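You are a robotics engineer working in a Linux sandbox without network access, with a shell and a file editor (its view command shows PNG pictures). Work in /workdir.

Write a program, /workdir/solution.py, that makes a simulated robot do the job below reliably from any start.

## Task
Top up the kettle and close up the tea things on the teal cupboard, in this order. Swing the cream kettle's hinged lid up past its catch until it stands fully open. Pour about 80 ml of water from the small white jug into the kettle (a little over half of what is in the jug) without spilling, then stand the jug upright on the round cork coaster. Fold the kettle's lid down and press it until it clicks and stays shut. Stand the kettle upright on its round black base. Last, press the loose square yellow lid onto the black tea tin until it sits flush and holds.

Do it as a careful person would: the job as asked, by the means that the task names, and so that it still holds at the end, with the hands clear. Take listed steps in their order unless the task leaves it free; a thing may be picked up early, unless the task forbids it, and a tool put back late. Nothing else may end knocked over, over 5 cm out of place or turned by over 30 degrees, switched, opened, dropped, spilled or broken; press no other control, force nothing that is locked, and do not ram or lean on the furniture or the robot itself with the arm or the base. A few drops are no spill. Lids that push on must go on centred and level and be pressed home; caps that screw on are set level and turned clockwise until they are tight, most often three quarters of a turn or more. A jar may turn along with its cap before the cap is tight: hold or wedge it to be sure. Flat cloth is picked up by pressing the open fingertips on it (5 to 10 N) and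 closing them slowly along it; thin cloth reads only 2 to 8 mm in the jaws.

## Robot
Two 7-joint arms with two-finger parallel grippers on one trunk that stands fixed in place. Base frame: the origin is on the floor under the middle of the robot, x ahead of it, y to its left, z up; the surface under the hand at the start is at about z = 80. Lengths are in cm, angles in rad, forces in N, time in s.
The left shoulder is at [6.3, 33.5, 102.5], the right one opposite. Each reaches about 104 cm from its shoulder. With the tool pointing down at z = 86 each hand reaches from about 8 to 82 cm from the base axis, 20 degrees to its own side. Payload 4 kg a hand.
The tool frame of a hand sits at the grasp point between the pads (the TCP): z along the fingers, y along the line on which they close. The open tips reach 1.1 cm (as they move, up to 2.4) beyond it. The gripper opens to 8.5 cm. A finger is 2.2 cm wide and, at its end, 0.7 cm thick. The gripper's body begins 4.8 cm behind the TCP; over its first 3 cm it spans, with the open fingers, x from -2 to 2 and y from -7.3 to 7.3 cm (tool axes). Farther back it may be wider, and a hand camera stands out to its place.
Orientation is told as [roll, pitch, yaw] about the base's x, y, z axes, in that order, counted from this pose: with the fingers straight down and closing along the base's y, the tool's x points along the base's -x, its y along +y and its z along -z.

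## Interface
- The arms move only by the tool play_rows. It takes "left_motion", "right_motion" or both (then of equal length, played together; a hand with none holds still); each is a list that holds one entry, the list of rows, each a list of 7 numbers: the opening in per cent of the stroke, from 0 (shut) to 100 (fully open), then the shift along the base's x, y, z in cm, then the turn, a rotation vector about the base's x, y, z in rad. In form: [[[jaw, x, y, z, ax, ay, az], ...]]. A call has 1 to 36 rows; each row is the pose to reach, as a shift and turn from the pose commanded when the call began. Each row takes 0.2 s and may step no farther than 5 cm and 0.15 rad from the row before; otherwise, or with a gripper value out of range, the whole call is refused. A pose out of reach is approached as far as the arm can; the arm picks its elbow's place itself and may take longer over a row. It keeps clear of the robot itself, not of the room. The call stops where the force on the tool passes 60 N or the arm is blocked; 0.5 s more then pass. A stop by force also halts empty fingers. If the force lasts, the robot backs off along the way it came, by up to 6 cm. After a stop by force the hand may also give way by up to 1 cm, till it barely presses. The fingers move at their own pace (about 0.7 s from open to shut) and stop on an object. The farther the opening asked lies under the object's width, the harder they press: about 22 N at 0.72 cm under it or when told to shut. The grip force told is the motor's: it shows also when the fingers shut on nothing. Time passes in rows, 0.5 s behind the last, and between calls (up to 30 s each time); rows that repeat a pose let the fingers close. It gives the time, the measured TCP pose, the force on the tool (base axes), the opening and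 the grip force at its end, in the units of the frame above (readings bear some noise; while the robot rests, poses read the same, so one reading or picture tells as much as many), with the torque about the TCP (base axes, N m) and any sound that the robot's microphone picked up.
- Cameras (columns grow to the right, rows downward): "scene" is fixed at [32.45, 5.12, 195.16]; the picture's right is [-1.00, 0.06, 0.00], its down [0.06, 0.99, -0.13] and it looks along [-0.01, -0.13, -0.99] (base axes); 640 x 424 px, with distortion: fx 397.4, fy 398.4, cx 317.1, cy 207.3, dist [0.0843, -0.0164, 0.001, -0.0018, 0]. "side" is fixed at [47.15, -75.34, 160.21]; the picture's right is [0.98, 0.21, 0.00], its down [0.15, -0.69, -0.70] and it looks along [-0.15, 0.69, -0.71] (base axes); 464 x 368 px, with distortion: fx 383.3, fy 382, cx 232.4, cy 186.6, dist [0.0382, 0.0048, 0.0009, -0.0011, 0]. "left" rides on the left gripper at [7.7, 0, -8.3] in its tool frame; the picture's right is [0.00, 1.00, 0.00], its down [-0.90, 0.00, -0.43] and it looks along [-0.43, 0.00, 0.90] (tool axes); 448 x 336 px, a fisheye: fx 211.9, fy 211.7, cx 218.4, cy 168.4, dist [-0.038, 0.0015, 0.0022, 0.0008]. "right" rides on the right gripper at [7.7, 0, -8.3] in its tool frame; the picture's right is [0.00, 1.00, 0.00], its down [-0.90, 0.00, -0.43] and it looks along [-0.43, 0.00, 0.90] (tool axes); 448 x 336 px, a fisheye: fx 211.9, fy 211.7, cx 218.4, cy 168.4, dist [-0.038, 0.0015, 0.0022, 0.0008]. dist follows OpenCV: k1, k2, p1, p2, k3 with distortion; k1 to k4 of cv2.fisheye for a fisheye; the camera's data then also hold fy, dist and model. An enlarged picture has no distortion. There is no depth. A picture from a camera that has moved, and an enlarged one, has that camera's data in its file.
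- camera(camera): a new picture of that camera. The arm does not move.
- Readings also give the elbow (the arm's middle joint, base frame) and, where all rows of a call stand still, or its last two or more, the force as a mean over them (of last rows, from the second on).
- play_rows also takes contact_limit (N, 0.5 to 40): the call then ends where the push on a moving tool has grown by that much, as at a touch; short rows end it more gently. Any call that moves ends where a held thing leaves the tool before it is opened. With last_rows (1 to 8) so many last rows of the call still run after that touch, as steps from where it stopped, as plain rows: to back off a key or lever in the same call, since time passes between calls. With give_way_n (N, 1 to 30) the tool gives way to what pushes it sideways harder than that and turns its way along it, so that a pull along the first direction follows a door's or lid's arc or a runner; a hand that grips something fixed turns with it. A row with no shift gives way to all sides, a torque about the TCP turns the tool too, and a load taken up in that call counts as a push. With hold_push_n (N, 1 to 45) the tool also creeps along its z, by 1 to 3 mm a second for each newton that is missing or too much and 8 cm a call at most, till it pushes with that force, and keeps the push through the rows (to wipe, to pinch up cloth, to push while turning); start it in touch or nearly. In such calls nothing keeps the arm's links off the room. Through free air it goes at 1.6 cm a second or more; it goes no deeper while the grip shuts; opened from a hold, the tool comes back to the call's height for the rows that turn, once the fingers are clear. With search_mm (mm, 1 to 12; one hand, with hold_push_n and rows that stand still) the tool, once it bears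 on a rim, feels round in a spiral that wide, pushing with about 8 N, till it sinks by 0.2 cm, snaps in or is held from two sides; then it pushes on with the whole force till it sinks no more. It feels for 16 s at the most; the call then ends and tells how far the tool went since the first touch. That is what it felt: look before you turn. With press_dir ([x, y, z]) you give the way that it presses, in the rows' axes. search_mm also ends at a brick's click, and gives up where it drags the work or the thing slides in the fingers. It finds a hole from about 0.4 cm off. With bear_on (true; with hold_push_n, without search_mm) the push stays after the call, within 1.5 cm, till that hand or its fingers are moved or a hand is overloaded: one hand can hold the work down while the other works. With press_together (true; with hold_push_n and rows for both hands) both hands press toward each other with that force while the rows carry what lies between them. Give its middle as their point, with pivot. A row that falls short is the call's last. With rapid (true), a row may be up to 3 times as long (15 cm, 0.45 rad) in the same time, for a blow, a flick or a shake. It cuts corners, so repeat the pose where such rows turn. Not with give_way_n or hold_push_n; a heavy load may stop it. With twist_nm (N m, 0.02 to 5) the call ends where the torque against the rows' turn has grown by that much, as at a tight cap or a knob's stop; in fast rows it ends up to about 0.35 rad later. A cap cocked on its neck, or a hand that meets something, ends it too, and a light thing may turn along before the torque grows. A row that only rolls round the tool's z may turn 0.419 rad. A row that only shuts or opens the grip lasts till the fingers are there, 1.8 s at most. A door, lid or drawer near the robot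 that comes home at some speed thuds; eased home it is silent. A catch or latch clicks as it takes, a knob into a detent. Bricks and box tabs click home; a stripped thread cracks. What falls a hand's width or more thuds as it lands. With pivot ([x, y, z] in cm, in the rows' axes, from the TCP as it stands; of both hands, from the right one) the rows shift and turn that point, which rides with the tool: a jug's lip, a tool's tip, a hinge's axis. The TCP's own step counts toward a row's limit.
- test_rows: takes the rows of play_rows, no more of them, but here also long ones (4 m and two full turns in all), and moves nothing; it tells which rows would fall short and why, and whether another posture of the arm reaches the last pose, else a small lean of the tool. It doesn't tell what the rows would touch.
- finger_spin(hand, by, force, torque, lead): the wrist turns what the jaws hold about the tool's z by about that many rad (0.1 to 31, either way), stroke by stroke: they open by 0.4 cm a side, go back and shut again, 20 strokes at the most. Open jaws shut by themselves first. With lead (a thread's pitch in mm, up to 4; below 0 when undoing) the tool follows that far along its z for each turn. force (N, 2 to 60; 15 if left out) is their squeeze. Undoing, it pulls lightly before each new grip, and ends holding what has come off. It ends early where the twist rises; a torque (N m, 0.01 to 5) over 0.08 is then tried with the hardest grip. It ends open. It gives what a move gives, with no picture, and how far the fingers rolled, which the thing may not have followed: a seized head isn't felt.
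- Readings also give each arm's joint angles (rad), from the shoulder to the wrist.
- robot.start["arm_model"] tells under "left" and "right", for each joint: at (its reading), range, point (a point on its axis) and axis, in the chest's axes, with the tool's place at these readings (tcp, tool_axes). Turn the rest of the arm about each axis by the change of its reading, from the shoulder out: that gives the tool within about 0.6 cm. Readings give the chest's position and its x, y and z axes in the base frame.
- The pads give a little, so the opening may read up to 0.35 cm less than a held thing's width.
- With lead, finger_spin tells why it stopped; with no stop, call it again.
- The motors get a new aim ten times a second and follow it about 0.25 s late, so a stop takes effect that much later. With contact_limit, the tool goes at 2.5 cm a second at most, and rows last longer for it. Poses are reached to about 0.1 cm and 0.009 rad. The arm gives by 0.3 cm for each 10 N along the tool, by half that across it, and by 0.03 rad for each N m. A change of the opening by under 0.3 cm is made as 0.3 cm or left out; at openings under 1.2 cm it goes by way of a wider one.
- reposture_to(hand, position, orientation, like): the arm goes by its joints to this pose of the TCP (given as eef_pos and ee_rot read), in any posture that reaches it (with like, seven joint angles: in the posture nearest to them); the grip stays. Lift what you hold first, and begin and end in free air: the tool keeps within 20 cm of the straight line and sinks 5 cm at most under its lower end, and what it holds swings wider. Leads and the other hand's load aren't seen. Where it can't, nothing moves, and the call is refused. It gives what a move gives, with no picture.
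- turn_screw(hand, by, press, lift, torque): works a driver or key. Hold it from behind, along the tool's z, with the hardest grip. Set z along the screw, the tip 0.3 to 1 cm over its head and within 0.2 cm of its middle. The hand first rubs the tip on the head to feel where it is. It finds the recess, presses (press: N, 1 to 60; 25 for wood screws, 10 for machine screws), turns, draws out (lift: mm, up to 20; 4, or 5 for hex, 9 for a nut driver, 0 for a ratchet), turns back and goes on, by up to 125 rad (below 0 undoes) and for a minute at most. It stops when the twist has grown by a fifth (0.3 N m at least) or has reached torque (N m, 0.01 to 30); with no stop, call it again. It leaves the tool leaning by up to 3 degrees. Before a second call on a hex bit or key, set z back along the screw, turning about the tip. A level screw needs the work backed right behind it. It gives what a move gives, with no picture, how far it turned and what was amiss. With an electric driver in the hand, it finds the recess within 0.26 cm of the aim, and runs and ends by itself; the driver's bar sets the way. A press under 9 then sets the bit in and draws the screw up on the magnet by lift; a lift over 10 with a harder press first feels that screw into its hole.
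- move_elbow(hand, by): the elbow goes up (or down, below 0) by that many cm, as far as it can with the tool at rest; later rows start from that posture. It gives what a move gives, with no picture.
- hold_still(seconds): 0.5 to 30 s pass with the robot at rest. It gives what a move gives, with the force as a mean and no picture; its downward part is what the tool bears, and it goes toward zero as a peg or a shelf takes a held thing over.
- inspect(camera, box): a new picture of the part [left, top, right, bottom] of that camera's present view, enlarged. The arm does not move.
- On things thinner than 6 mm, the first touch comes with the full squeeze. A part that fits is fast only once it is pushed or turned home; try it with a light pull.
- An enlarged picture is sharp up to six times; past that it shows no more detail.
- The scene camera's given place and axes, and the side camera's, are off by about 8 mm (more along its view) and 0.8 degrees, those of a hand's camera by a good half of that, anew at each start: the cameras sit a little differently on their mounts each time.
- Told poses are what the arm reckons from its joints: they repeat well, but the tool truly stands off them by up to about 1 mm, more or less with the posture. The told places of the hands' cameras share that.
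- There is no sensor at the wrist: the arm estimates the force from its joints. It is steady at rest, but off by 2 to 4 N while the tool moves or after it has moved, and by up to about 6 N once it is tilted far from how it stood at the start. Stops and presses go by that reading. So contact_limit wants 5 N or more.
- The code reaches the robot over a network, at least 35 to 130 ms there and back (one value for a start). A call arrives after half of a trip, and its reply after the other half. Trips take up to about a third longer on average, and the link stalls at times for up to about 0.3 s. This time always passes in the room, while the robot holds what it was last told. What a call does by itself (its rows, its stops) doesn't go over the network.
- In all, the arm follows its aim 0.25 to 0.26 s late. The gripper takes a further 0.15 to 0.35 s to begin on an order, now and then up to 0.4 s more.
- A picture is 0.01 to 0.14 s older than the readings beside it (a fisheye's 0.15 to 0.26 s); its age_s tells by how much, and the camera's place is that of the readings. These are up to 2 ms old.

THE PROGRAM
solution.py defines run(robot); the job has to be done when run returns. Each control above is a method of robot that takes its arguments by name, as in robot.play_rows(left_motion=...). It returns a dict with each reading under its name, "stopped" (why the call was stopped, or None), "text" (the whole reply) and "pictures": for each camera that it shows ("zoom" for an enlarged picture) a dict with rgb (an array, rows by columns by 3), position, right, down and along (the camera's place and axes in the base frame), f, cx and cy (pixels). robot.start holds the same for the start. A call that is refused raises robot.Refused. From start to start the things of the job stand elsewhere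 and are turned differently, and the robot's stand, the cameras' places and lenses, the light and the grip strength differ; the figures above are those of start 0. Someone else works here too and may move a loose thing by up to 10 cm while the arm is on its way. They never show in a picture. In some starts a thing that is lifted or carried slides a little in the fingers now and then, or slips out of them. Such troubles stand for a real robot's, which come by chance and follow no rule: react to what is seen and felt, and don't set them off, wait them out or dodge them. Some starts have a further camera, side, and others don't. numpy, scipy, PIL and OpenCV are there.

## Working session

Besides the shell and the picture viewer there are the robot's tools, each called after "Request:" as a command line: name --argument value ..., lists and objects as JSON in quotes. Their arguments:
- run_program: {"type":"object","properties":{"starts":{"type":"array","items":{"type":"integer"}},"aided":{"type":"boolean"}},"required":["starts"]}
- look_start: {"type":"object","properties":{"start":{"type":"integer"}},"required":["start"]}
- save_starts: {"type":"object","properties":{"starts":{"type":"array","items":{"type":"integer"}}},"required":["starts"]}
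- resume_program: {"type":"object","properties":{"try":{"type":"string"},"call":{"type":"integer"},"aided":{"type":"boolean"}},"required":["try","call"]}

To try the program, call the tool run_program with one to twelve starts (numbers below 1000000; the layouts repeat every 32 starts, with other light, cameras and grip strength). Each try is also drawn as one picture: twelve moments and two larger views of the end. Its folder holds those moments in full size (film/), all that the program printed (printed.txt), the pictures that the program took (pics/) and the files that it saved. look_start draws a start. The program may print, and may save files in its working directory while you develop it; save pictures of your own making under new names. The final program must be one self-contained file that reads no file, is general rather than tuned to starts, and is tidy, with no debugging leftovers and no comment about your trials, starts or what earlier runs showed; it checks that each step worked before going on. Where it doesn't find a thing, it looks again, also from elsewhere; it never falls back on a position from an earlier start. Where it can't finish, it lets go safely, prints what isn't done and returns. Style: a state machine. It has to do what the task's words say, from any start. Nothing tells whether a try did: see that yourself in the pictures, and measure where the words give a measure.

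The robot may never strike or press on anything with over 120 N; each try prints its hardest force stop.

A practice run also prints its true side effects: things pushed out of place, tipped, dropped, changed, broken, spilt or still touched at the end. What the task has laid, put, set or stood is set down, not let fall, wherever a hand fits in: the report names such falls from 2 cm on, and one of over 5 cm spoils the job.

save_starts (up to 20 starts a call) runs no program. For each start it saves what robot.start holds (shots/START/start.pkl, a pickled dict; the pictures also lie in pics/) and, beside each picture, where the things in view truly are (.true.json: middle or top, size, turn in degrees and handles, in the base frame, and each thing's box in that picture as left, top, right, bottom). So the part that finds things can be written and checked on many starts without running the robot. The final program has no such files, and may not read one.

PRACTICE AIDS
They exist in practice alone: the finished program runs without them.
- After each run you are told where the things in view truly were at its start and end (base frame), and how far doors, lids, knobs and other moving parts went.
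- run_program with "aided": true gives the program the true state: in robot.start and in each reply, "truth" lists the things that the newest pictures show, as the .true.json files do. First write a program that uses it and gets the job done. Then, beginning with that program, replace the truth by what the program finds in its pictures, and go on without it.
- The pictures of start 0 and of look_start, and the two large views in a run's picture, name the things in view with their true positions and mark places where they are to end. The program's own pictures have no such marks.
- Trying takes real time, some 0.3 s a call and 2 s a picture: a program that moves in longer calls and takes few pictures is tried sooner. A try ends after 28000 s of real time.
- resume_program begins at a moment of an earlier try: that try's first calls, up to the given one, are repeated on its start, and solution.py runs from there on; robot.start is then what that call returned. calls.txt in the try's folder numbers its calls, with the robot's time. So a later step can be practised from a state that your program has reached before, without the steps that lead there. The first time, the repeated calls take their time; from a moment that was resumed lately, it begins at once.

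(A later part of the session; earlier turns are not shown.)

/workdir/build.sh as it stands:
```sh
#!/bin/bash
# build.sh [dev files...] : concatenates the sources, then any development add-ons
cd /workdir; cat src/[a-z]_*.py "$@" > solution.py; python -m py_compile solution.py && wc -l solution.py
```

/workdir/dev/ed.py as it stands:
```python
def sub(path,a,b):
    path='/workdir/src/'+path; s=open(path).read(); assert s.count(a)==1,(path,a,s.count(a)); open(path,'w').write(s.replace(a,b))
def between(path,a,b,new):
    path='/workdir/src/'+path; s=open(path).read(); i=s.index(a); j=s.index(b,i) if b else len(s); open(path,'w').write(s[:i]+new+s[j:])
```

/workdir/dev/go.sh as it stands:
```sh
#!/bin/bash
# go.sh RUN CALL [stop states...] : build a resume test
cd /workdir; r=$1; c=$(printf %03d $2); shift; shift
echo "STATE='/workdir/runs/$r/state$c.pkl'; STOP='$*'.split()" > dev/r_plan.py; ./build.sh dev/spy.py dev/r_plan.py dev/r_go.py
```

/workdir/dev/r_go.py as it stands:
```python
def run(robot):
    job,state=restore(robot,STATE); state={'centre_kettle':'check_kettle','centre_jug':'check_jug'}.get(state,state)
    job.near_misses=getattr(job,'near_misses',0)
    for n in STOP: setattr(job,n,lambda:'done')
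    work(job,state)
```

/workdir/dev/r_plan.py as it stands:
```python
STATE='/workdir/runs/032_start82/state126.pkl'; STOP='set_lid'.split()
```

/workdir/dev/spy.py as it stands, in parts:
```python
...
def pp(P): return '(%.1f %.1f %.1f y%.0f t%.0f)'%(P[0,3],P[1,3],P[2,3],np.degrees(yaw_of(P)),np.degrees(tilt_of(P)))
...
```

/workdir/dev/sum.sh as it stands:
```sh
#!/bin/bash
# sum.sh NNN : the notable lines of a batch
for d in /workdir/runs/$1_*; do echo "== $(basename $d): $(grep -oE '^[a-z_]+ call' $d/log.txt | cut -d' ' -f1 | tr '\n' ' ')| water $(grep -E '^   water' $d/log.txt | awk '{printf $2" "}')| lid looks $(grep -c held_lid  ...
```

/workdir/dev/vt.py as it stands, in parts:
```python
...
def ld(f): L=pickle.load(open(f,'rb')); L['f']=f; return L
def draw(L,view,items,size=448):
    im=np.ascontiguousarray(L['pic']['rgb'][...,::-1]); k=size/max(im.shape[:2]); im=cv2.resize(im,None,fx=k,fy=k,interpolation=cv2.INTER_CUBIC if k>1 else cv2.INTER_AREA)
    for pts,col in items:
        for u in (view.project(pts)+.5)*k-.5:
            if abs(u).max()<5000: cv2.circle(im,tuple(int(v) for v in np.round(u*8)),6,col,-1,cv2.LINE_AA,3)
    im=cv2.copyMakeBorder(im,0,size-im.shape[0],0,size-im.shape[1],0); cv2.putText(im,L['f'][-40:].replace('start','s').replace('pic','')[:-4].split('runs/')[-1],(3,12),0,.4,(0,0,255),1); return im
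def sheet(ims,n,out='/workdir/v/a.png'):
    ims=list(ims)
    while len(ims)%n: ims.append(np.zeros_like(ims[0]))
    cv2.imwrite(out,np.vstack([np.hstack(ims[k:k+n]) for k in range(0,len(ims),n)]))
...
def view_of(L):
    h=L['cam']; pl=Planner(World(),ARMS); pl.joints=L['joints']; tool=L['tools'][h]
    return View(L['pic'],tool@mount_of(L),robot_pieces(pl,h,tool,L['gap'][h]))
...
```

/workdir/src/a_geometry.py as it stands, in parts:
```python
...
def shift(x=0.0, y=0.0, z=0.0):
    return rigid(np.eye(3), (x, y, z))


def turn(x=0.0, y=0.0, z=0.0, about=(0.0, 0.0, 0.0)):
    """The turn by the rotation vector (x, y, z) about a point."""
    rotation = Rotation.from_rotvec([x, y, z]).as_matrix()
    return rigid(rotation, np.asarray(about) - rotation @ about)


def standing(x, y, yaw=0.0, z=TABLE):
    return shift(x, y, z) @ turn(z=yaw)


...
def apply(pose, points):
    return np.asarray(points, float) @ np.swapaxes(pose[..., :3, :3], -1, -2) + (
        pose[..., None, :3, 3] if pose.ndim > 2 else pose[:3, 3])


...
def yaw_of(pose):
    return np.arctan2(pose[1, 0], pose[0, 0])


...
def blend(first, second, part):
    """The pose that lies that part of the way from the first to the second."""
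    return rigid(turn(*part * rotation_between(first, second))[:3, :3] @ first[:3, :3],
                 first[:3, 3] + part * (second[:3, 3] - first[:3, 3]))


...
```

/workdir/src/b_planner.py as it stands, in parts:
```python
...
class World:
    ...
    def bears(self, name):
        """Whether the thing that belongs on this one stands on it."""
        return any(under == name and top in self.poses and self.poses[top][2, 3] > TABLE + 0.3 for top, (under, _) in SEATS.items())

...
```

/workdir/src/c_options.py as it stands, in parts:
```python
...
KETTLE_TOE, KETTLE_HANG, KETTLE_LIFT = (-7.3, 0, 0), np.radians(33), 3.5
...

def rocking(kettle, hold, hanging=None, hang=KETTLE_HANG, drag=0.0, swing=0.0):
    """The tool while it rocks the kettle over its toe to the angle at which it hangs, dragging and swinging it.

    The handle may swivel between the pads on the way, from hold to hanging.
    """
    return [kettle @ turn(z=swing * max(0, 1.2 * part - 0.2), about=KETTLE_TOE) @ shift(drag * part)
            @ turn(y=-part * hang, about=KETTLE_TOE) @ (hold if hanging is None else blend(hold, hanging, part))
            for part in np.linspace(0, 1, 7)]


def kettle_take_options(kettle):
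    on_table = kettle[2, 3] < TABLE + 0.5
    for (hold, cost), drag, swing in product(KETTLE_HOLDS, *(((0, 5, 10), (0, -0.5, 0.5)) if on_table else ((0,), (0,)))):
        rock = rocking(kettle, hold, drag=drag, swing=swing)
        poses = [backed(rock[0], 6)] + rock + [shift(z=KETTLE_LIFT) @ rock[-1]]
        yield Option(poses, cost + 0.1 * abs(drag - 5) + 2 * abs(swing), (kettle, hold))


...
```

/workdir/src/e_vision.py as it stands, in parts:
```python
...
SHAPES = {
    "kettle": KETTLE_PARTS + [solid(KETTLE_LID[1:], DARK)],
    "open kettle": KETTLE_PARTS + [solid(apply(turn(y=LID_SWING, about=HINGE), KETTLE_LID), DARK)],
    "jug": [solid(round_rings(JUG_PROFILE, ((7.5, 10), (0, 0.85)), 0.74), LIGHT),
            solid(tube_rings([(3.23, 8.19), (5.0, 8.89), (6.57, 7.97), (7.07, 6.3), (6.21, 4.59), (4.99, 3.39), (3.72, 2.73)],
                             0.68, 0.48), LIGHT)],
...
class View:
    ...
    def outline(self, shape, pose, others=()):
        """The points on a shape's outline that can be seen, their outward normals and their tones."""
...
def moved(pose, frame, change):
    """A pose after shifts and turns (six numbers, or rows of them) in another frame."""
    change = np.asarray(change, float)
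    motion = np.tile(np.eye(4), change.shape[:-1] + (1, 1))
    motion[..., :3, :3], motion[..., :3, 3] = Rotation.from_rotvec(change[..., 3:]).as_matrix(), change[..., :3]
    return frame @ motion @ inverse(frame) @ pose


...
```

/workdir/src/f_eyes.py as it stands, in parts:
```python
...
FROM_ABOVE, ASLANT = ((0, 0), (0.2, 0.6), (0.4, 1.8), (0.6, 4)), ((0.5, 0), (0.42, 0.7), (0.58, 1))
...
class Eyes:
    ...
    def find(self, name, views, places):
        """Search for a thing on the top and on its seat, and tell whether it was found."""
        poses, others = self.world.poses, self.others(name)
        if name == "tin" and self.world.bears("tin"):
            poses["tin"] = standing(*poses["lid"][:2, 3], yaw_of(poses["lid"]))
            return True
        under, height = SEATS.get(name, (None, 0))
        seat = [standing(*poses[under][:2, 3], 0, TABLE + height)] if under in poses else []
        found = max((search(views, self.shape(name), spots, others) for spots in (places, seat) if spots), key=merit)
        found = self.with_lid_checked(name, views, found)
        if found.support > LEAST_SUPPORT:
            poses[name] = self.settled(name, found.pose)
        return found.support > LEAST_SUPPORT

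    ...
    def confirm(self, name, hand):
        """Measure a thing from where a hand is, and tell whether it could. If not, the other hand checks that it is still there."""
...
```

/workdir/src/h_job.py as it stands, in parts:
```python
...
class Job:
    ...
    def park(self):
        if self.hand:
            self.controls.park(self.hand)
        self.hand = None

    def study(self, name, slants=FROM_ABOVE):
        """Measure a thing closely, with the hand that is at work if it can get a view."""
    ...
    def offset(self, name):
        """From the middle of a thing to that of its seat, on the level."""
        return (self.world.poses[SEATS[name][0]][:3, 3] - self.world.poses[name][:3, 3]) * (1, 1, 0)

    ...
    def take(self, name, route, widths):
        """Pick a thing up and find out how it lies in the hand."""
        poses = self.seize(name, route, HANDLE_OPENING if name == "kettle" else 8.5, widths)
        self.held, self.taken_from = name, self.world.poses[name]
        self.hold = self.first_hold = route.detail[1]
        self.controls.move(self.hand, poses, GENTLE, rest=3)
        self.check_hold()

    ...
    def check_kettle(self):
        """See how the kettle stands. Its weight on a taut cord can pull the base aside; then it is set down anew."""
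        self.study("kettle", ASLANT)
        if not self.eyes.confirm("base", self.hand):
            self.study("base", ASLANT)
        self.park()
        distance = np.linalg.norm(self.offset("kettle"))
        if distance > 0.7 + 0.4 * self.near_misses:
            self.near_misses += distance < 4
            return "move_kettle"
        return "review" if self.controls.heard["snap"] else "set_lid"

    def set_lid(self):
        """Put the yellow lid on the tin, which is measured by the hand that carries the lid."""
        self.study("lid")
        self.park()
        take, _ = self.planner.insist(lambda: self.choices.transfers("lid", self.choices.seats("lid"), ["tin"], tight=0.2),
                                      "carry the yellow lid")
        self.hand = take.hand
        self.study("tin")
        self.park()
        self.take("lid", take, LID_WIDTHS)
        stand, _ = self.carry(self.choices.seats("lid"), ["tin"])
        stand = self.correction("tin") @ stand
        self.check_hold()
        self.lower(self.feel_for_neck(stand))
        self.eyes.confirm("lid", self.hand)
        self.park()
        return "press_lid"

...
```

Request:
resume_program --try "032_start72" --call 110 --aided true

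```text
start 72: the program ran to its end; ended at 383 s after 49 calls; force stops 0; side effects: none; picture: runs/033_start72/film.png
truly, at the start (base frame, cm): kettle lid middle [54.8, -17.6, 99.9], turned to -0.0 degrees (shut 0.0, open 82.0); milk jug middle [44.5, 5.3, 85.0], turned 58.0 degrees; kettle middle [56.4, -19.9, 89.8], turned -56.0 degrees; coaster middle [31.2, 15.9, 80.3], turned 175.0 degrees; electric kettle base top [54.9, -44.0, 81.9], turned 168.0 degrees; tea tin middle [58.5, 12.3, 85.6], turned 99.0 degrees; lid middle [46.0, 22.0, 80.9], turned 0.0 degrees; kettle plug middle [66.8, -51.0, 98.0], turned -90.0 degrees
truly, at the end (base frame, cm): kettle lid middle [57.5, -43.2, 102.4], turned to -0.0 degrees (shut 0.0, open 82.0); milk jug middle [29.7, 17.1, 85.6], turned 141.0 degrees; kettle middle [57.5, -47.0, 92.6], turned -90.0 degrees; coaster middle [31.2, 15.9, 80.3], turned 175.0 degrees; electric kettle base top [57.2, -45.5, 81.9], turned 167.0 degrees; tea tin middle [58.5, 12.3, 85.6], turned 99.0 degrees; kettle switch middle [48.0, -50.2, 85.2], turned to 0.0 degrees (shut 0.0, open 14.0); kettle plug middle [66.8, -51.0, 98.0], turned -90.0 degrees; teaspoon middle [35.0, 32.0, 80.7], turned 10.0 degrees; teapot middle [39.6, 70.0, 91.9], turned 0.0 degrees; dial middle [57.0, 33.0, 84.8], turned to 0.0 degrees (shut 0.0, open 355.0); kettle cord middle [58.9, -48.7, 85.0]; kettle base middle [57.2, -45.5, 81.4], turned 77.0 degrees; kitchen timer middle [57.0, 33.0, 81.7], turned -90.0 degrees; lid middle [46.0, 22.0, 80.9], turned 0.0 degrees
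truly, parts that move: kettle lid turns from 0 (shut) to 82 (open) degrees: -0 at the start, -0 to 82 on the way, -0 at the end; dial turns from 0 (shut) to 355 (open) degrees: 0 at the start, 0 to 0 on the way, 0 at the end; kettle switch turns from 0 (shut) to 14 (open) degrees: -0 at the start, -0 to -0 on the way, 0 at the end; left tea cupboard door turns from 0 (shut) to 108 (open) degrees: 0 at the start, 0 to 0 on the way, 0 at the end
```

```bash
cd /workdir; cut -c1-150 runs/033_start72/log.txt; dev/go.sh 032_start82 126 set_lid
```

```text
move_kettle call 0 t272
   000 r study_base (55.2 -44.1 80.0 y102 t0) s0.54/48 err [ 0.35 -0.06  0.  ] y0 true tilt 2
   001 r correction_kettle (54.5 -17.1 80.0 y-56 t0) s0.91/66 err [-0.07  0.08 -0.  ] y-0 true tilt 0
   003 r held_kettle (56.0 -19.8 87.3 y-56 t31) moved 0.8/2 gap 2.35 s0.76/76+0.82/27 err [-0.02 -0.02 -0.11] y-1 true tilt 30
   004 l correction_base (55.2 -44.1 80.0 y102 t0) s0.58/24 err [ 0.35 -0.06  0.  ] y0 true tilt 2
   005 r held_kettle (55.4 -42.4 87.0 y-92 t28) moved 0.6/2 gap 2.35 s0.85/26 err [ 0.03  0.32 -0.25] y-0 true tilt 30
     ~ 20 stopped in row 13 (right hand): the force on the tool changed by as much as was asked; the commanded pose now lies on the row's line, as far
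check_kettle call 22 t324
   006 r study_kettle (57.3 -43.6 82.5 y-90 t5) s0.64/110 err [ 0.18 -0.02 -0.26] y-0 true tilt 6
   007 r confirm_base (56.8 -45.0 80.0 y102 t0) s0.78/20 err [ 0.12 -0.22  0.  ] y0 true tilt 2
move_kettle call 27 t333
   008 r correction_kettle (57.1 -43.6 82.6 y-90 t5) s0.81/79 err [-0.01  0.08 -0.14] y-0 true tilt 6
   009 r held_kettle (56.6 -42.3 90.0 y-93 t37) moved 0.3/1 gap 2.35 s0.80/45 err [0.04 0.09 0.04] y0 true tilt 37
   010 l correction_base (56.8 -45.0 80.0 y102 t0) s0.46/29 err [ 0.12 -0.52  0.  ] y0 true tilt 2 !!
   011 r held_kettle (57.0 -43.9 88.3 y-93 t39) moved 0.4/1 gap 2.35 s0.80/51 err [0.17 0.04 0.24] y0 true tilt 37
     ~ 41 stopped in row 8 (right hand): the force on the tool changed by as much as was asked; the commanded pose now lies on the row's line, as far 
check_kettle call 43 t372
   012 r study_kettle (57.7 -44.8 82.6 y-89 t5) s0.71/161 err [ 0.1   0.04 -0.01] y1 true tilt 6
   013 r confirm_base (57.4 -45.6 80.0 y102 t0) s0.68/24 err [ 0.23 -0.14  0.  ] y0 true tilt 2
1776 solution.py
```

Request:
resume_program --try "032_start82" --call 126 --aided true

```text
start 82: the program ran to its end; ended at 806 s after 208 calls; force stops 0; side effects: none; picture: runs/034_start82/film.png
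truly, at the start (base frame, cm): kettle lid middle [59.3, -13.8, 99.9], turned to -0.0 degrees (shut 0.0, open 82.0); milk jug middle [40.1, -3.9, 85.0], turned -169.0 degrees; kettle middle [59.0, -11.0, 89.8], turned 96.0 degrees; coaster middle [38.5, 23.1, 80.3], turned 150.0 degrees; electric kettle base top [59.9, -39.0, 81.8], turned 142.0 degrees; tea tin middle [52.8, 37.4, 85.6], turned 3.0 degrees; lid middle [51.0, 27.0, 80.9], turned 0.0 degrees
truly, at the end (base frame, cm): kettle lid middle [60.4, -38.0, 102.4], turned to -0.0 degrees (shut 0.0, open 82.0); milk jug middle [38.8, 21.4, 85.6], turned -80.0 degrees; kettle middle [60.5, -40.7, 92.3], turned -83.0 degrees; coaster middle [38.5, 23.1, 80.3], turned 150.0 degrees; electric kettle base top [64.0, -38.9, 81.8], turned 146.0 degrees; tea tin middle [52.8, 37.4, 85.6], turned 3.0 degrees; kettle switch middle [51.1, -44.2, 84.8], turned to 0.0 degrees (shut 0.0, open 14.0); teaspoon middle [40.0, 37.0, 80.7], turned 10.0 degrees; kettle plug middle [71.8, -46.0, 98.0], turned -90.0 degrees; dial middle [62.0, 38.0, 84.8], turned to 0.0 degrees (shut 0.0, open 355.0); lid middle [51.0, 27.0, 80.9], turned 0.0 degrees; kettle cord middle [64.2, -41.8, 85.0]; teapot middle [44.6, 75.0, 91.9], turned 0.0 degrees; kitchen timer middle [62.0, 38.0, 81.7], turned -90.0 degrees; kettle base middle [64.0, -38.9, 81.3], turned 56.0 degrees
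truly, parts that move: kettle lid turns from 0 (shut) to 82 (open) degrees: -0 at the start, -0 to 82 on the way, -0 at the end; dial turns from 0 (shut) to 355 (open) degrees: 0 at the start, 0 to 0 on the way, 0 at the end; kettle switch turns from 0 (shut) to 14 (open) degrees: -0 at the start, -0 to -0 on the way, 0 at the end
move_kettle: the thing slipped out of the fingers
move_kettle: the thing slipped out of the fingers
move_kettle: the kettle does not lie in the fingers as it should
check_kettle: the base is hidden
check_kettle: the base is hidden
check_kettle: the base is hidden
check_kettle: the base is hidden
Not done: check_kettle
```

```bash
cd /workdir; cut -c1-150 runs/034_start82/log.txt
```

```text
move_kettle call 0 t305
   000 r study_base (60.1 -39.0 80.0 y108 t0) s0.85/48 err [0.21 0.   0.  ] y0 true tilt 1
   001 r correction_kettle (59.4 -14.2 80.0 y96 t0) s0.76/107 err [-0.    0.09  0.  ] y-0 true tilt 0
     ~ 11 stopped in row 7 (right hand): the held thing left the tool; the commanded pose is now the measured one
  TROUBLE the thing slipped out of the fingers
survey call 16 t342
check_kettle call 29 t362
   006 r study_kettle (59.7 -15.4 80.0 y96 t0) s0.85/123 err [0.12 0.05 0.  ] y0 true tilt 0
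   007 r confirm_base (60.1 -39.0 80.0 y66 t0) s0.82/41 err [0.23 0.02 0.  ] y0 true tilt 1
move_kettle call 34 t386
   008 r study_base (60.0 -38.9 80.0 y66 t0) s0.75/48 err [0.12 0.14 0.  ] y0 true tilt 1
   009 r correction_kettle (59.6 -15.4 80.0 y96 t0) s0.81/101 err [0.09 0.1  0.  ] y-0 true tilt 0
     ~ 44 stopped in row 9 (right hand): the held thing left the tool; the commanded pose is now the measured one
  TROUBLE the thing slipped out of the fingers
survey call 49 t422
check_kettle call 62 t441
   014 r study_kettle (59.9 -16.9 80.0 y96 t0) s0.84/124 err [0.09 0.05 0.  ] y0 true tilt 0
   015 r confirm_base (60.2 -38.9 80.0 y78 t0) s0.82/41 err [0.25 0.07 0.  ] y0 true tilt 1
move_kettle call 67 t466
   016 r study_base (60.0 -38.9 80.0 y78 t0) s0.77/48 err [0.14 0.13 0.  ] y0 true tilt 1
   017 r correction_kettle (59.8 -17.0 80.0 y96 t0) s0.79/110 err [-0.03  0.03  0.  ] y0 true tilt 0
   019 r held_kettle (59.4 -14.2 87.2 y96 t29) moved 1.2/4 gap 2.34 s0.74/68+0.72/83 err [-0.01  0.06 -0.05] y0 true tilt 30
   020 l correction_base (60.0 -38.9 80.0 y78 t0) s0.87/32 err [0.14 0.13 0.  ] y0 true tilt 1
   021 r held_kettle (59.9 -38.4 86.6 y-88 t29) moved 0.5/0 gap 2.34 s0.71/79 err [-0.06 -0.3   0.38] y0 true tilt 32
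     ~ 86 stopped in row 12 (right hand): the force on the tool changed by as much as was asked; the commanded pose now lies on the row's line, as far
check_kettle call 88 t521
   022 r study_kettle (62.8 -37.3 83.1 y-86 t10) s0.80/142 err [-0.02 -0.08 -0.17] y0 true tilt 10
   023 r confirm_base (63.1 -38.4 80.0 y78 t0) s0.67/16 err [0.03 0.13 0.  ] y0 true tilt 1
move_kettle call 94 t531
   024 r correction_kettle (62.8 -37.2 83.1 y-86 t10) s0.61/119 err [ 0.03  0.01 -0.14] y0 true tilt 10
  TROUBLE the kettle does not lie in the fingers as it should
survey call 109 t578
check_kettle call 121 t596
   030 r study_kettle (60.2 -37.5 82.6 y-84 t1) s0.75/163 err [0.13 0.01 0.07] y-1 true tilt 1
   031 l confirm_base (65.4 -39.6 80.0 y17 t0) s0.56/27 err [ 1.39 -0.68  0.  ] y0 true tilt 1 !!
  TROUBLE the base is hidden
survey call 130 t629
check_kettle call 143 t649
   036 r study_kettle (60.2 -37.5 82.6 y-84 t1) s0.75/159 err [ 0.12 -0.02  0.07] y-1 true tilt 1
   037 l confirm_base (65.3 -39.7 80.0 y161 t0) s0.57/27 err [ 1.32 -0.82  0.  ] y0 true tilt 1 !!
  TROUBLE the base is hidden
survey call 152 t682
check_kettle call 165 t702
   042 r study_kettle (60.2 -37.5 82.6 y-84 t1) s0.75/168 err [ 0.11 -0.01  0.03] y-1 true tilt 1
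   043 l confirm_base (65.3 -39.7 80.0 y125 t0) s0.61/27 err [ 1.29 -0.8   0.  ] y0 true tilt 1 !!
  TROUBLE the base is hidden
survey call 174 t736
check_kettle call 187 t756
   048 r study_kettle (60.2 -37.5 82.6 y-84 t1) s0.75/164 err [ 0.12 -0.03  0.04] y-1 true tilt 1
   049 l confirm_base (65.4 -39.7 80.0 y161 t0) s0.56/27 err [ 1.39 -0.83  0.  ] y0 true tilt 1 !!
  TROUBLE the base is hidden
survey call 196 t788
```

```bash
cd /workdir; ls runs/034_start82 | grep pic02; python - <<'E'
exec(open('/workdir/dev/vt.py').read())
ims=[]
for f in sorted(glob.glob(f'/workdir/runs/034_start82/pic0*.pkl')):
    n=int(f.split('pic')[1][:3])
    if n in(18,19,21,22,23,24,25,30):
        L=ld(f); v=view_of(L); name=L['tag'].split('_')[1]; G=L['guess']; S=SHAPES['laden base' if name=='base' else name]
        ims.append(draw(L,v,[(apply(G,v.outline(S,G)[0]),(0,255,0))],400)); print(n,pp(G),G[:2,2],L['truth']['kettle'])
sheet(ims,4)
E
```

```text
pic020_correction_base.pkl
pic021_held_kettle.pkl
pic022_study_kettle.pkl
pic023_confirm_base.pkl
pic024_correction_kettle.pkl
pic025_held_kettle.pkl
pic026_survey.pkl
pic027_survey.pkl
pic028_survey.pkl
pic029_survey.pkl
18 (59.3 -13.0 87.5 y96 t33) [ 0.06 -0.55] {'name': 'kettle', 'centre': [59.7, -16.3, 97.3], 'size': [21.9, 15.6, 19.6], 'yaw': 96.0, 'tilt': 30, 'foot_top_z': [83.3, 111.2], 'handles': [[58.9, -9.0, 103.3]]}
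19 (59.5 -14.4 87.3 y96 t29) [ 0.05 -0.49] {'name': 'kettle', 'centre': [59.7, -16.3, 97.3], 'size': [21.9, 15.6, 19.6], 'yaw': 96.0, 'tilt': 30, 'foot_top_z': [83.3, 111.2], 'handles': [[58.9, -9.0, 103.3]]}
21 (60.0 -38.1 86.9 y-88 t29) [-0.02  0.49] {'name': 'kettle', 'centre': [59.9, -36.0, 96.3], 'size': [21.9, 15.6, 19.6], 'yaw': -88.0, 'tilt': 32, 'foot_top_z': [82.1, 110.4], 'handles': [[60.2, -43.2, 102.5]]}
22 (60.0 -38.9 81.7 y-87 t0) [0. 0.] {'name': 'kettle', 'centre': [61.4, -40.4, 92.9], 'size': [21.9, 15.6, 19.6], 'yaw': -86.0, 'tilt': 10, 'foot_top_z': [81.8, 103.9], 'handles': [[61.8, -49.7, 94.5]]}
23 (60.0 -38.9 80.0 y78 t0) [ 0. -0.] {'name': 'kettle', 'centre': [61.4, -40.4, 92.9], 'size': [21.9, 15.6, 19.6], 'yaw': -86.0, 'tilt': 10, 'foot_top_z': [81.8, 103.9], 'handles': [[61.8, -49.7, 94.5]]}
24 (62.8 -37.3 83.1 y-86 t10) [-0.17 -0.01] {'name': 'kettle', 'centre': [61.4, -40.4, 92.9], 'size': [21.9, 15.6, 19.6], 'yaw': -86.0, 'tilt': 10, 'foot_top_z': [81.8, 103.9], 'handles': [[61.8, -49.7, 94.5]]}
25 (62.0 -36.2 90.4 y-92 t35) [-0.18  0.54] {'name': 'kettle', 'centre': [58.8, -32.3, 99.8], 'size': [21.9, 15.6, 19.6], 'yaw': -91.0, 'tilt': 25, 'foot_top_z': [86.2, 113.4], 'handles': [[58.7, -40.2, 105.1]]}
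30 (60.3 -37.5 82.6 y-83 t1) [ 0.01 -0.01] {'name': 'kettle', 'centre': [60.5, -40.7, 92.3], 'size': [21.9, 15.6, 19.6], 'yaw': -83.0, 'tilt': 1, 'foot_top_z': [82.2, 102.3], 'handles': [[61.7, -50.0, 93.7]]}
```

View /workdir/v/a.png

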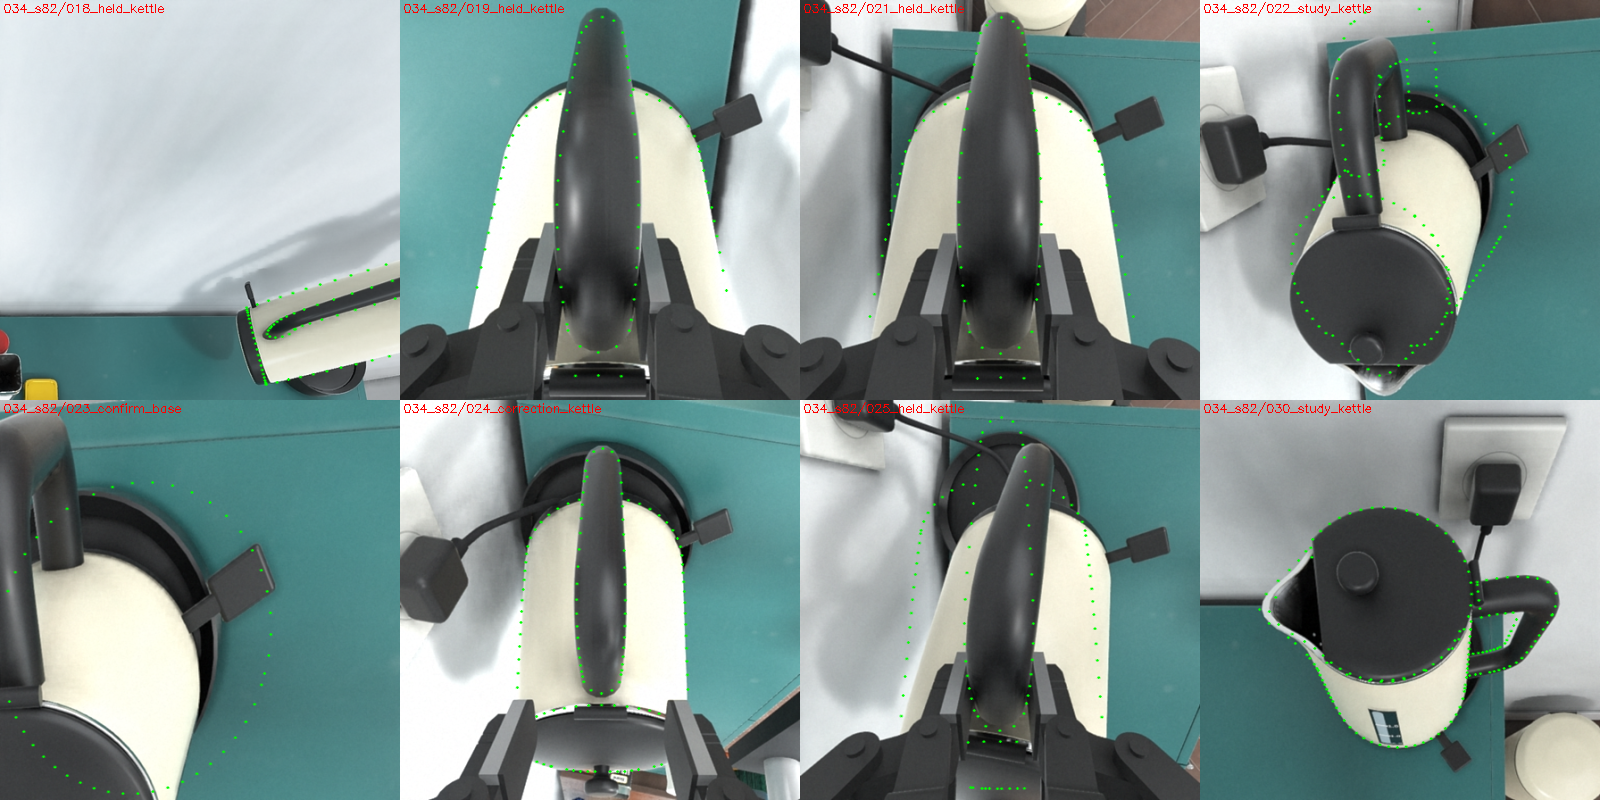

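```bash
cd /workdir; python - <<'E'
exec(open('/workdir/dev/ed.py').read())
j='h_job.py'
sub(j,'''        if not self.eyes.confirm("base", self.hand):
            self.study("base", ASLANT)''','''        if not self.eyes.confirm("base", self.hand) and np.linalg.norm(self.offset("kettle")) < 2:
            self.study("base", ASLANT)''')
sub(j,'0.7 + 0.4 * self.near_misses','0.9 + 0.6 * self.near_misses')
sub(j,'''        self.hand = take.hand
        self.study("tin")
        self.park()
''','''        if not self.world.bears("tin"):
            self.hand = take.hand
            self.study("tin")
            self.park()
''')
between('c_options.py','def rocking(','def kettle_take_options','''def rocking(kettle, hold, hanging=None, hang=KETTLE_HANG, drag=0.0, swing=0.0):
    """The tool while it rocks the kettle over its toe to the angle at which it hangs, dragging and swinging it.

    A kettle that leans is righted on the way, and its handle may swivel between the pads from hold to hanging.
    """
    righted = standing(*kettle[:2, 3], yaw_of(kettle), kettle[2, 3])
    return [blend(kettle, righted, part) @ turn(z=swing * max(0, 1.2 * part - 0.2), about=KETTLE_TOE) @ shift(drag * part)
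            @ turn(y=-part * hang, about=KETTLE_TOE) @ (hold if hanging is None else blend(hold, hanging, part))
            for part in np.linspace(0, 1, 7)]


''')
sub('f_eyes.py','''        if name == "tin" and self.world.bears("tin"):
            poses["tin"] = standing(*poses["lid"][:2, 3], yaw_of(poses["lid"]))
            return True
''','''        if name in ("tin", "base") and self.world.bears(name):
            return True
''')
sub('f_eyes.py','''"""Search for a thing on the top and on its seat, and tell whether it was found."""''','''"""Search for a thing on the top and on its seat, and tell whether it was found. A covered seat has not moved."""''')
E
./build.sh dev/spy.py
```

```text
1771 solution.py
```

Request:
run_program --starts '[96,97,100,101,102,103,105,107]' --aided true

```text
start 96: the program ran to its end; ended at 456 s after 176 calls; force stops 0; side effects: none; picture: runs/035_start96/film.png
truly, at the start (base frame, cm): kettle lid middle [37.8, -13.0, 99.9], turned to -0.0 degrees (shut 0.0, open 82.0); milk jug middle [55.1, 3.4, 85.0], turned -177.0 degrees; kettle middle [35.0, -12.8, 89.8], turned 177.0 degrees; coaster middle [36.9, 12.5, 80.3], turned 20.0 degrees; electric kettle base top [56.1, -36.7, 81.7], turned -62.0 degrees; tea tin middle [62.0, 19.3, 85.6], turned 75.0 degrees; kettle switch middle [33.1, -3.0, 82.2], turned to -0.0 degrees (shut 0.0, open 14.0); lid middle [46.0, 27.0, 80.9], turned 0.0 degrees
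truly, at the end (base frame, cm): kettle lid middle [56.3, -36.9, 101.5], turned to -0.0 degrees (shut 0.0, open 82.0); milk jug middle [38.6, 11.9, 85.6], turned -21.0 degrees; kettle middle [55.2, -39.4, 91.4], turned -112.0 degrees; coaster middle [36.9, 12.5, 80.3], turned 19.0 degrees; electric kettle base top [56.1, -36.7, 81.7], turned -62.0 degrees; tea tin middle [62.0, 19.3, 85.6], turned 75.0 degrees; kettle switch middle [45.4, -38.1, 83.8], turned to 0.0 degrees (shut 0.0, open 14.0); kettle plug middle [66.8, -46.0, 98.0], turned -90.0 degrees; teaspoon middle [35.0, 37.0, 80.7], turned 10.0 degrees; dial middle [57.0, 38.0, 84.8], turned to 0.0 degrees (shut 0.0, open 355.0); kettle cord middle [62.3, -50.2, 86.3]; kitchen timer middle [57.0, 38.0, 81.7], turned -90.0 degrees; kettle base middle [56.1, -36.7, 81.1], turned -152.0 degrees; teapot middle [39.6, 75.0, 91.9], turned 0.0 degrees; lid middle [62.0, 19.3, 90.7], turned -104.0 degrees
truly, parts that move: kettle lid turns from 0 (shut) to 82 (open) degrees: -0 at the start, -0 to 82 on the way, -0 at the end; kettle switch turns from 0 (shut) to 14 (open) degrees: -0 at the start, -0 to -0 on the way, 0 at the end; dial turns from 0 (shut) to 355 (open) degrees: 0 at the start, 0 to 0 on the way, 0 at the end; left tea cupboard door turns from 0 (shut) to 108 (open) degrees: 0 at the start, 0 to 0 on the way, 0 at the end

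start 97: the program ran to its end; ended at 503 s after 193 calls; force stops 0; side effects: none; picture: runs/035_start97/film.png
truly, at the start (base frame, cm): kettle lid middle [45.4, -16.8, 99.9], turned to -0.0 degrees (shut 0.0, open 82.0); milk jug middle [40.7, 4.1, 85.0], turned 12.0 degrees; kettle middle [45.5, -14.0, 89.8], turned 90.0 degrees; coaster middle [32.2, 20.0, 80.3], turned 61.0 degrees; electric kettle base top [40.8, -38.5, 81.7], turned -67.0 degrees; tea tin middle [60.9, 14.4, 85.6], turned -126.0 degrees; lid middle [46.0, 27.0, 80.9], turned 0.0 degrees; kettle base middle [40.8, -38.5, 81.1], turned -157.0 degrees
truly, at the end (base frame, cm): kettle lid middle [40.9, -38.6, 101.5], turned to -0.0 degrees (shut 0.0, open 82.0); milk jug middle [33.6, 19.3, 85.6], turned -18.0 degrees; kettle middle [39.3, -41.0, 91.4], turned -123.0 degrees; coaster middle [32.2, 20.0, 80.3], turned 61.0 degrees; tea tin middle [61.0, 14.4, 85.6], turned -126.0 degrees; kettle switch middle [29.9, -37.7, 83.8], turned to 0.0 degrees (shut 0.0, open 14.0); kettle plug middle [66.8, -46.0, 98.0], turned -90.0 degrees; kettle cord middle [55.7, -48.2, 86.3]; kettle base middle [40.8, -38.5, 81.1], turned -156.0 degrees; teaspoon middle [35.0, 37.0, 80.7], turned 10.0 degrees; dial middle [57.0, 38.0, 84.8], turned to 0.0 degrees (shut 0.0, open 355.0); kitchen timer middle [57.0, 38.0, 81.7], turned -90.0 degrees; teapot middle [39.6, 75.0, 91.9], turned 0.0 degrees; lid middle [61.0, 14.4, 90.7], turned -35.0 degrees
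truly, parts that move: kettle lid turns from 0 (shut) to 82 (open) degrees: -0 at the start, -0 to 82 on the way, -0 at the end; dial turns from 0 (shut) to 355 (open) degrees: 0 at the start, 0 to 0 on the way, 0 at the end; kettle switch turns from 0 (shut) to 14 (open) degrees: -0 at the start, -0 to -0 on the way, 0 at the end; left tea cupboard door turns from 0 (shut) to 108 (open) degrees: 0 at the start, 0 to 0 on the way, 0 at the end

start 100: the program ran to its end; ended at 435 s after 178 calls; force stops 0; side effects: none; picture: runs/035_start100/film.png
truly, at the start (base frame, cm): kettle lid middle [52.8, -15.2, 99.9], turned to -0.0 degrees (shut 0.0, open 82.0); milk jug middle [32.6, 1.5, 85.0], turned 3.0 degrees; kettle middle [55.6, -15.3, 89.8], turned -2.0 degrees; coaster middle [32.2, 15.9, 80.3], turned -90.0 degrees; electric kettle base top [53.0, -37.7, 81.7], turned -100.0 degrees; tea tin middle [59.4, 16.9, 85.6], turned 144.0 degrees; lid middle [46.0, 22.0, 80.9], turned 0.0 degrees
truly, at the end (base frame, cm): kettle lid middle [53.1, -38.1, 101.5], turned to -0.0 degrees (shut 0.0, open 82.0); milk jug middle [30.8, 17.3, 85.6], turned 135.0 degrees; kettle middle [52.0, -40.6, 91.4], turned -112.0 degrees; coaster middle [32.2, 15.9, 80.3], turned -90.0 degrees; electric kettle base top [53.0, -37.7, 81.7], turned -100.0 degrees; tea tin middle [59.5, 16.8, 85.6], turned 144.0 degrees; kettle switch middle [42.2, -39.2, 83.8], turned to 0.0 degrees (shut 0.0, open 14.0); kettle plug middle [66.8, -51.0, 98.0], turned -90.0 degrees; teaspoon middle [35.0, 32.0, 80.7], turned 10.0 degrees; teapot middle [39.6, 70.0, 91.9], turned 0.0 degrees; dial middle [57.0, 33.0, 84.8], turned to 0.0 degrees (shut 0.0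, open 355.0); kettle cord middle [58.8, -51.5, 85.1]; kettle base middle [53.0, -37.7, 81.1], turned 170.0 degrees; kitchen timer middle [57.0, 33.0, 81.7], turned -90.0 degrees; lid middle [59.5, 16.8, 90.7], turned -36.0 degrees
truly, parts that move: kettle lid turns from 0 (shut) to 82 (open) degrees: -0 at the start, -0 to 82 on the way, -0 at the end; dial turns from 0 (shut) to 355 (open) degrees: 0 at the start, 0 to 0 on the way, 0 at the end; kettle switch turns from 0 (shut) to 14 (open) degrees: -0 at the start, -0 to -0 on the way, 0 at the end; left tea cupboard door turns from 0 (shut) to 108 (open) degrees: 0 at the start, 0 to 0 on the way, 0 at the end

start 101: the program ran to its end; ended at 444 s after 187 calls; force stops 0; side effects: none; picture: runs/035_start101/film.png
truly, at the start (base frame, cm): kettle lid middle [53.4, -9.7, 99.9], turned to -0.0 degrees (shut 0.0, open 82.0); milk jug middle [29.9, 2.3, 85.0], turned -100.0 degrees; kettle middle [50.6, -9.6, 89.8], turned 180.0 degrees; coaster middle [33.2, 24.5, 80.3], turned 106.0 degrees; electric kettle base top [35.8, -39.0, 81.7], turned 22.0 degrees; tea tin middle [61.3, 9.1, 85.6], turned -19.0 degrees; lid middle [46.0, 27.0, 80.9], turned 0.0 degrees; kettle switch middle [48.2, 0.1, 82.2], turned to -0.0 degrees (shut 0.0, open 14.0)
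truly, at the end (base frame, cm): kettle lid middle [36.0, -39.2, 101.5], turned to -0.0 degrees (shut 0.0, open 82.0); milk jug middle [31.8, 25.9, 85.6], turned 132.0 degrees; kettle middle [35.6, -42.0, 91.4], turned -97.0 degrees; coaster middle [33.2, 24.5, 80.3], turned 106.0 degrees; electric kettle base top [35.8, -39.0, 81.7], turned 22.0 degrees; tea tin middle [61.3, 9.1, 85.6], turned -19.0 degrees; kettle plug middle [66.8, -46.0, 98.0], turned -90.0 degrees; kettle cord middle [55.6, -40.6, 86.7]; kettle switch middle [25.7, -43.2, 83.8], turned to 0.0 degrees (shut 0.0, open 14.0); kettle base middle [35.8, -39.0, 81.1], turned -68.0 degrees; teaspoon middle [35.0, 37.0, 80.7], turned 10.0 degrees; dial middle [57.0, 38.0, 84.8], turned to 0.0 degrees (shut 0.0, open 355.0); kitchen timer middle [57.0, 38.0, 81.7], turned -90.0 degrees; teapot middle [39.6, 75.0, 91.9], turned 0.0 degrees
truly, parts that move: kettle lid turns from 0 (shut) to 82 (open) degrees: -0 at the start, -0 to 82 on the way, -0 at the end; kettle switch turns from 0 (shut) to 14 (open) degrees: -0 at the start, -0 to -0 on the way, 0 at the end; dial turns from 0 (shut) to 355 (open) degrees: 0 at the start, 0 to 0 on the way, 0 at the end; left tea cupboard door turns from 0 (shut) to 108 (open) degrees: 0 at the start, 0 to 0 on the way, 0 at the end

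start 102: the program ran to its end; ended at 481 s after 185 calls; force stops 0; side effects: none; picture: runs/035_start102/film.png
truly, at the start (base frame, cm): kettle lid middle [41.5, -9.5, 99.9], turned to -0.0 degrees (shut 0.0, open 82.0); milk jug middle [32.4, 6.7, 85.0], turned -3.0 degrees; kettle middle [38.7, -9.1, 89.8], turned 172.0 degrees; coaster middle [32.1, 19.9, 80.3], turned 39.0 degrees; electric kettle base top [43.5, -32.5, 81.7], turned -4.0 degrees; tea tin middle [48.8, 14.3, 85.6], turned 16.0 degrees; kettle switch middle [37.7, 0.8, 82.2], turned to -0.0 degrees (shut 0.0, open 14.0); lid middle [46.0, 27.0, 80.9], turned 0.0 degrees
truly, at the end (base frame, cm): kettle lid middle [43.4, -33.1, 101.5], turned to -0.0 degrees (shut 0.0, open 82.0); milk jug middle [30.6, 21.3, 85.6], turned 135.0 degrees; kettle middle [42.5, -35.7, 91.4], turned -109.0 degrees; coaster middle [32.1, 19.9, 80.3], turned 38.0 degrees; electric kettle base top [43.5, -32.5, 81.7], turned -4.0 degrees; tea tin middle [48.9, 14.1, 85.6], turned 15.0 degrees; kettle switch middle [32.5, -34.9, 83.8], turned to 0.0 degrees (shut 0.0, open 14.0); kettle plug middle [66.8, -46.0, 98.0], turned -90.0 degrees; teaspoon middle [35.0, 37.0, 80.7], turned 10.0 degrees; dial middle [57.0, 38.0, 84.8], turned to 0.0 degrees (shut 0.0, open 355.0); kettle base middle [43.5, -32.5, 81.1], turned -94.0 degrees; kettle cord middle [60.6, -41.4, 84.5]; lid middle [48.9, 14.1, 90.7], turned 15.0 degrees; kitchen timer middle [57.0, 38.0, 81.7], turned -90.0 degrees; teapot middle [39.6, 75.0, 91.9], turned 0.0 degrees
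truly, parts that move: kettle lid turns from 0 (shut) to 82 (open) degrees: -0 at the start, -0 to 82 on the way, -0 at the end; kettle switch turns from 0 (shut) to 14 (open) degrees: -0 at the start, -0 to -0 on the way, 0 at the end; dial turns from 0 (shut) to 355 (open) degrees: 0 at the start, 0 to 0 on the way, 0 at the end; left tea cupboard door turns from 0 (shut) to 108 (open) degrees: 0 at the start, 0 to 0 on the way, 0 at the end

start 103: the program ran to its end; ended at 451 s after 182 calls; force stops 0; side effects: none; picture: runs/035_start103/film.png
truly, at the start (base frame, cm): kettle lid middle [58.6, -4.5, 99.9], turned to -0.0 degrees (shut 0.0, open 82.0); milk jug middle [36.6, 5.8, 85.0], turned 0.0 degrees; kettle middle [61.1, -3.3, 89.8], turned 27.0 degrees; coaster middle [38.1, 18.2, 80.3], turned -100.0 degrees; electric kettle base top [58.0, -37.9, 81.7], turned -105.0 degrees; tea tin middle [66.8, 16.7, 85.6], turned -47.0 degrees; lid middle [51.0, 22.0, 80.9], turned 0.0 degrees; teaspoon middle [40.0, 32.0, 80.7], turned 10.0 degrees
truly, at the end (base frame, cm): kettle lid middle [58.1, -38.3, 101.5], turned to -0.0 degrees (shut 0.0, open 82.0); milk jug middle [36.5, 17.8, 85.6], turned -169.0 degrees; kettle middle [58.8, -35.6, 91.4], turned 77.0 degrees; coaster middle [38.1, 18.2, 80.3], turned -100.0 degrees; electric kettle base top [58.0, -38.2, 81.7], turned -105.0 degrees; tea tin middle [66.9, 16.6, 85.6], turned -47.0 degrees; teaspoon middle [40.0, 32.0, 80.7], turned 10.0 degrees; teapot middle [44.6, 70.0, 91.9], turned 0.0 degrees; kettle plug middle [71.8, -51.0, 98.0], turned -90.0 degrees; dial middle [62.0, 33.0, 84.8], turned to 0.0 degrees (shut 0.0, open 355.0); kettle base middle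 [58.0, -38.2, 81.1], turned 165.0 degrees; kettle cord middle [63.1, -51.5, 85.3]; kitchen timer middle [62.0, 33.0, 81.7], turned -90.0 degrees; kettle switch middle [68.7, -35.4, 83.8], turned to 0.0 degrees (shut 0.0, open 14.0)
truly, parts that move: kettle lid turns from 0 (shut) to 82 (open) degrees: -0 at the start, -0 to 81.9 on the way, -0 at the end; dial turns from 0 (shut) to 355 (open) degrees: 0 at the start, 0 to 0 on the way, 0 at the end; kettle switch turns from 0 (shut) to 14 (open) degrees: -0 at the start, -0 to -0 on the way, 0 at the end; left tea cupboard door turns from 0 (shut) to 108 (open) degrees: 0 at the start, 0 to 0 on the way, 0 at the end

start 105: the program ran to its end; ended at 402 s after 162 calls; force stops 0; side effects: none; picture: runs/035_start105/film.png
truly, at the start (base frame, cm): kettle lid middle [64.3, -14.9, 99.9], turned to -0.0 degrees (shut 0.0, open 82.0); milk jug middle [41.4, 4.5, 85.0], turned 107.0 degrees; kettle middle [61.8, -16.1, 89.8], turned -154.0 degrees; coaster middle [36.9, 20.9, 80.3], turned -166.0 degrees; electric kettle base top [62.1, -46.7, 81.7], turned -33.0 degrees; tea tin middle [62.5, 1.8, 85.6], turned -19.0 degrees; lid middle [51.0, 22.0, 80.9], turned 0.0 degrees
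truly, at the end (base frame, cm): kettle lid middle [62.3, -47.0, 101.5], turned to -0.0 degrees (shut 0.0, open 82.0); milk jug middle [38.7, 20.4, 85.6], turned -22.0 degrees; kettle middle [61.5, -49.7, 91.4], turned -105.0 degrees; coaster middle [36.9, 20.9, 80.3], turned -166.0 degrees; electric kettle base top [62.1, -46.7, 81.7], turned -33.0 degrees; tea tin middle [62.6, 1.7, 85.6], turned -19.0 degrees; kettle switch middle [51.6, -49.6, 83.8], turned to 0.0 degrees (shut 0.0, open 14.0); teaspoon middle [40.0, 32.0, 80.7], turned 10.0 degrees; teapot middle [45.0, 70.0, 91.9], turned 1.0 degrees; kettle plug middle [71.8, -51.0, 98.0], turned -90.0 degrees; dial middle [62.0, 33.0, 84.8], turned to 0.0 degrees (shut 0.0, open 355.0); kitchen timer middle [62.0, 33.0, 81.7], turned -90.0 degrees; kettle base middle [62.1, -46.7, 81.1], turned -123.0 degrees
truly, parts that move: kettle lid turns from 0 (shut) to 82 (open) degrees: -0 at the start, -0 to 82 on the way, -0 at the end; dial turns from 0 (shut) to 355 (open) degrees: 0 at the start, 0 to 0 on the way, 0 at the end; kettle switch turns from 0 (shut) to 14 (open) degrees: -0 at the start, -0 to -0 on the way, 0 at the end; left tea cupboard door turns from 0 (shut) to 108 (open) degrees: 0 at the start, 0 to 0 on the way, 0 at the end

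start 107: the program ran to its end; ended at 426 s after 183 calls; force stops 0; side effects: none; picture: runs/035_start107/film.png
truly, at the start (base frame, cm): kettle lid middle [35.0, -5.3, 99.9], turned to -0.0 degrees (shut 0.0, open 82.0); milk jug middle [34.2, 9.1, 85.0], turned -180.0 degrees; kettle middle [37.8, -5.4, 89.8], turned -2.0 degrees; coaster middle [31.8, 24.8, 80.3], turned -33.0 degrees; electric kettle base top [45.6, -30.7, 81.7], turned -23.0 degrees; tea tin middle [53.3, 18.9, 85.6], turned 152.0 degrees; kettle switch middle [40.0, -15.1, 82.2], turned to -0.0 degrees (shut 0.0, open 14.0); lid middle [46.0, 32.0, 80.9], turned 0.0 degrees
truly, at the end (base frame, cm): kettle lid middle [45.8, -31.0, 101.5], turned to -0.0 degrees (shut 0.0, open 82.0); milk jug middle [30.3, 26.0, 85.6], turned 144.0 degrees; kettle middle [45.4, -33.8, 91.4], turned -97.0 degrees; coaster middle [31.8, 24.8, 80.3], turned -33.0 degrees; electric kettle base top [45.6, -30.7, 81.7], turned -23.0 degrees; tea tin middle [53.4, 18.9, 85.6], turned 152.0 degrees; kettle switch middle [35.6, -35.1, 83.8], turned to 0.0 degrees (shut 0.0, open 14.0); kettle plug middle [66.8, -41.0, 98.0], turned -90.0 degrees; teaspoon middle [35.0, 42.0, 80.7], turned 10.0 degrees; dial middle [57.0, 43.0, 84.8], turned to 0.0 degrees (shut 0.0, open 355.0); lid middle [53.4, 18.9, 90.7], turned -28.0 degrees; kettle base middle [45.6, -30.7, 81.1], turned -113.0 degrees; kitchen timer middle [57.0, 43.0, 81.7], turned -90.0 degrees; kettle cord middle [61.3, -41.2, 84.6]
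truly, parts that move: kettle lid turns from 0 (shut) to 82 (open) degrees: -0 at the start, -0 to 82 on the way, -0 at the end; kettle switch turns from 0 (shut) to 14 (open) degrees: -0 at the start, -0 to -0 on the way, 0 at the end; dial turns from 0 (shut) to 355 (open) degrees: 0 at the start, 0 to 0 on the way, 0 at the end; left tea cupboard door turns from 0 (shut) to 108 (open) degrees: 0 at the start, 0 to 0 on the way, 0 at the end
```

```bash
cd /workdir; dev/sum.sh 035
```

```text
== 035_start100: survey arrange arrange open_lid take_jug pour set_jug check_jug close_lid move_kettle check_kettle set_lid press_lid review | water 140 56 | lid looks 3
   046 l study_lid (59.6 16.8 89.8 y54 t3) s0.95/94 err [0.1  0.08 0.03] y-0 true tilt 0 !!
== 035_start101: survey arrange arrange arrange open_lid take_jug pour set_jug check_jug close_lid move_kettle check_kettle set_lid press_lid review | water 139 57 | lid looks 3
== 035_start102: survey arrange arrange arrange open_lid take_jug pour set_jug check_jug close_lid move_kettle check_kettle set_lid press_lid review | water 140 58 | lid looks 3
   048 l study_lid (48.9 13.9 89.7 y105 t4) s0.89/71 err [-0.   -0.23 -0.06] y-0 true tilt 0 !!
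== 035_start103: survey arrange arrange open_lid take_jug pour set_jug check_jug close_lid move_kettle check_kettle set_lid press_lid review | water 141 57 | lid looks 3
== 035_start105: survey arrange arrange open_lid take_jug pour set_jug check_jug close_lid move_kettle check_kettle set_lid press_lid review | water 140 57 | lid looks 3
== 035_start107: survey arrange arrange arrange open_lid take_jug pour set_jug check_jug close_lid move_kettle check_kettle set_lid press_lid review | water 138 56 | lid looks 3
== 035_start96: survey arrange arrange open_lid take_jug pour set_jug check_jug close_lid move_kettle check_kettle set_lid press_lid review | water 140 55 | lid looks 3
== 035_start97: survey arrange arrange arrange open_lid take_jug pour set_jug check_jug close_lid move_kettle check_kettle set_lid press_lid review | water 140 57 | lid looks 5
```

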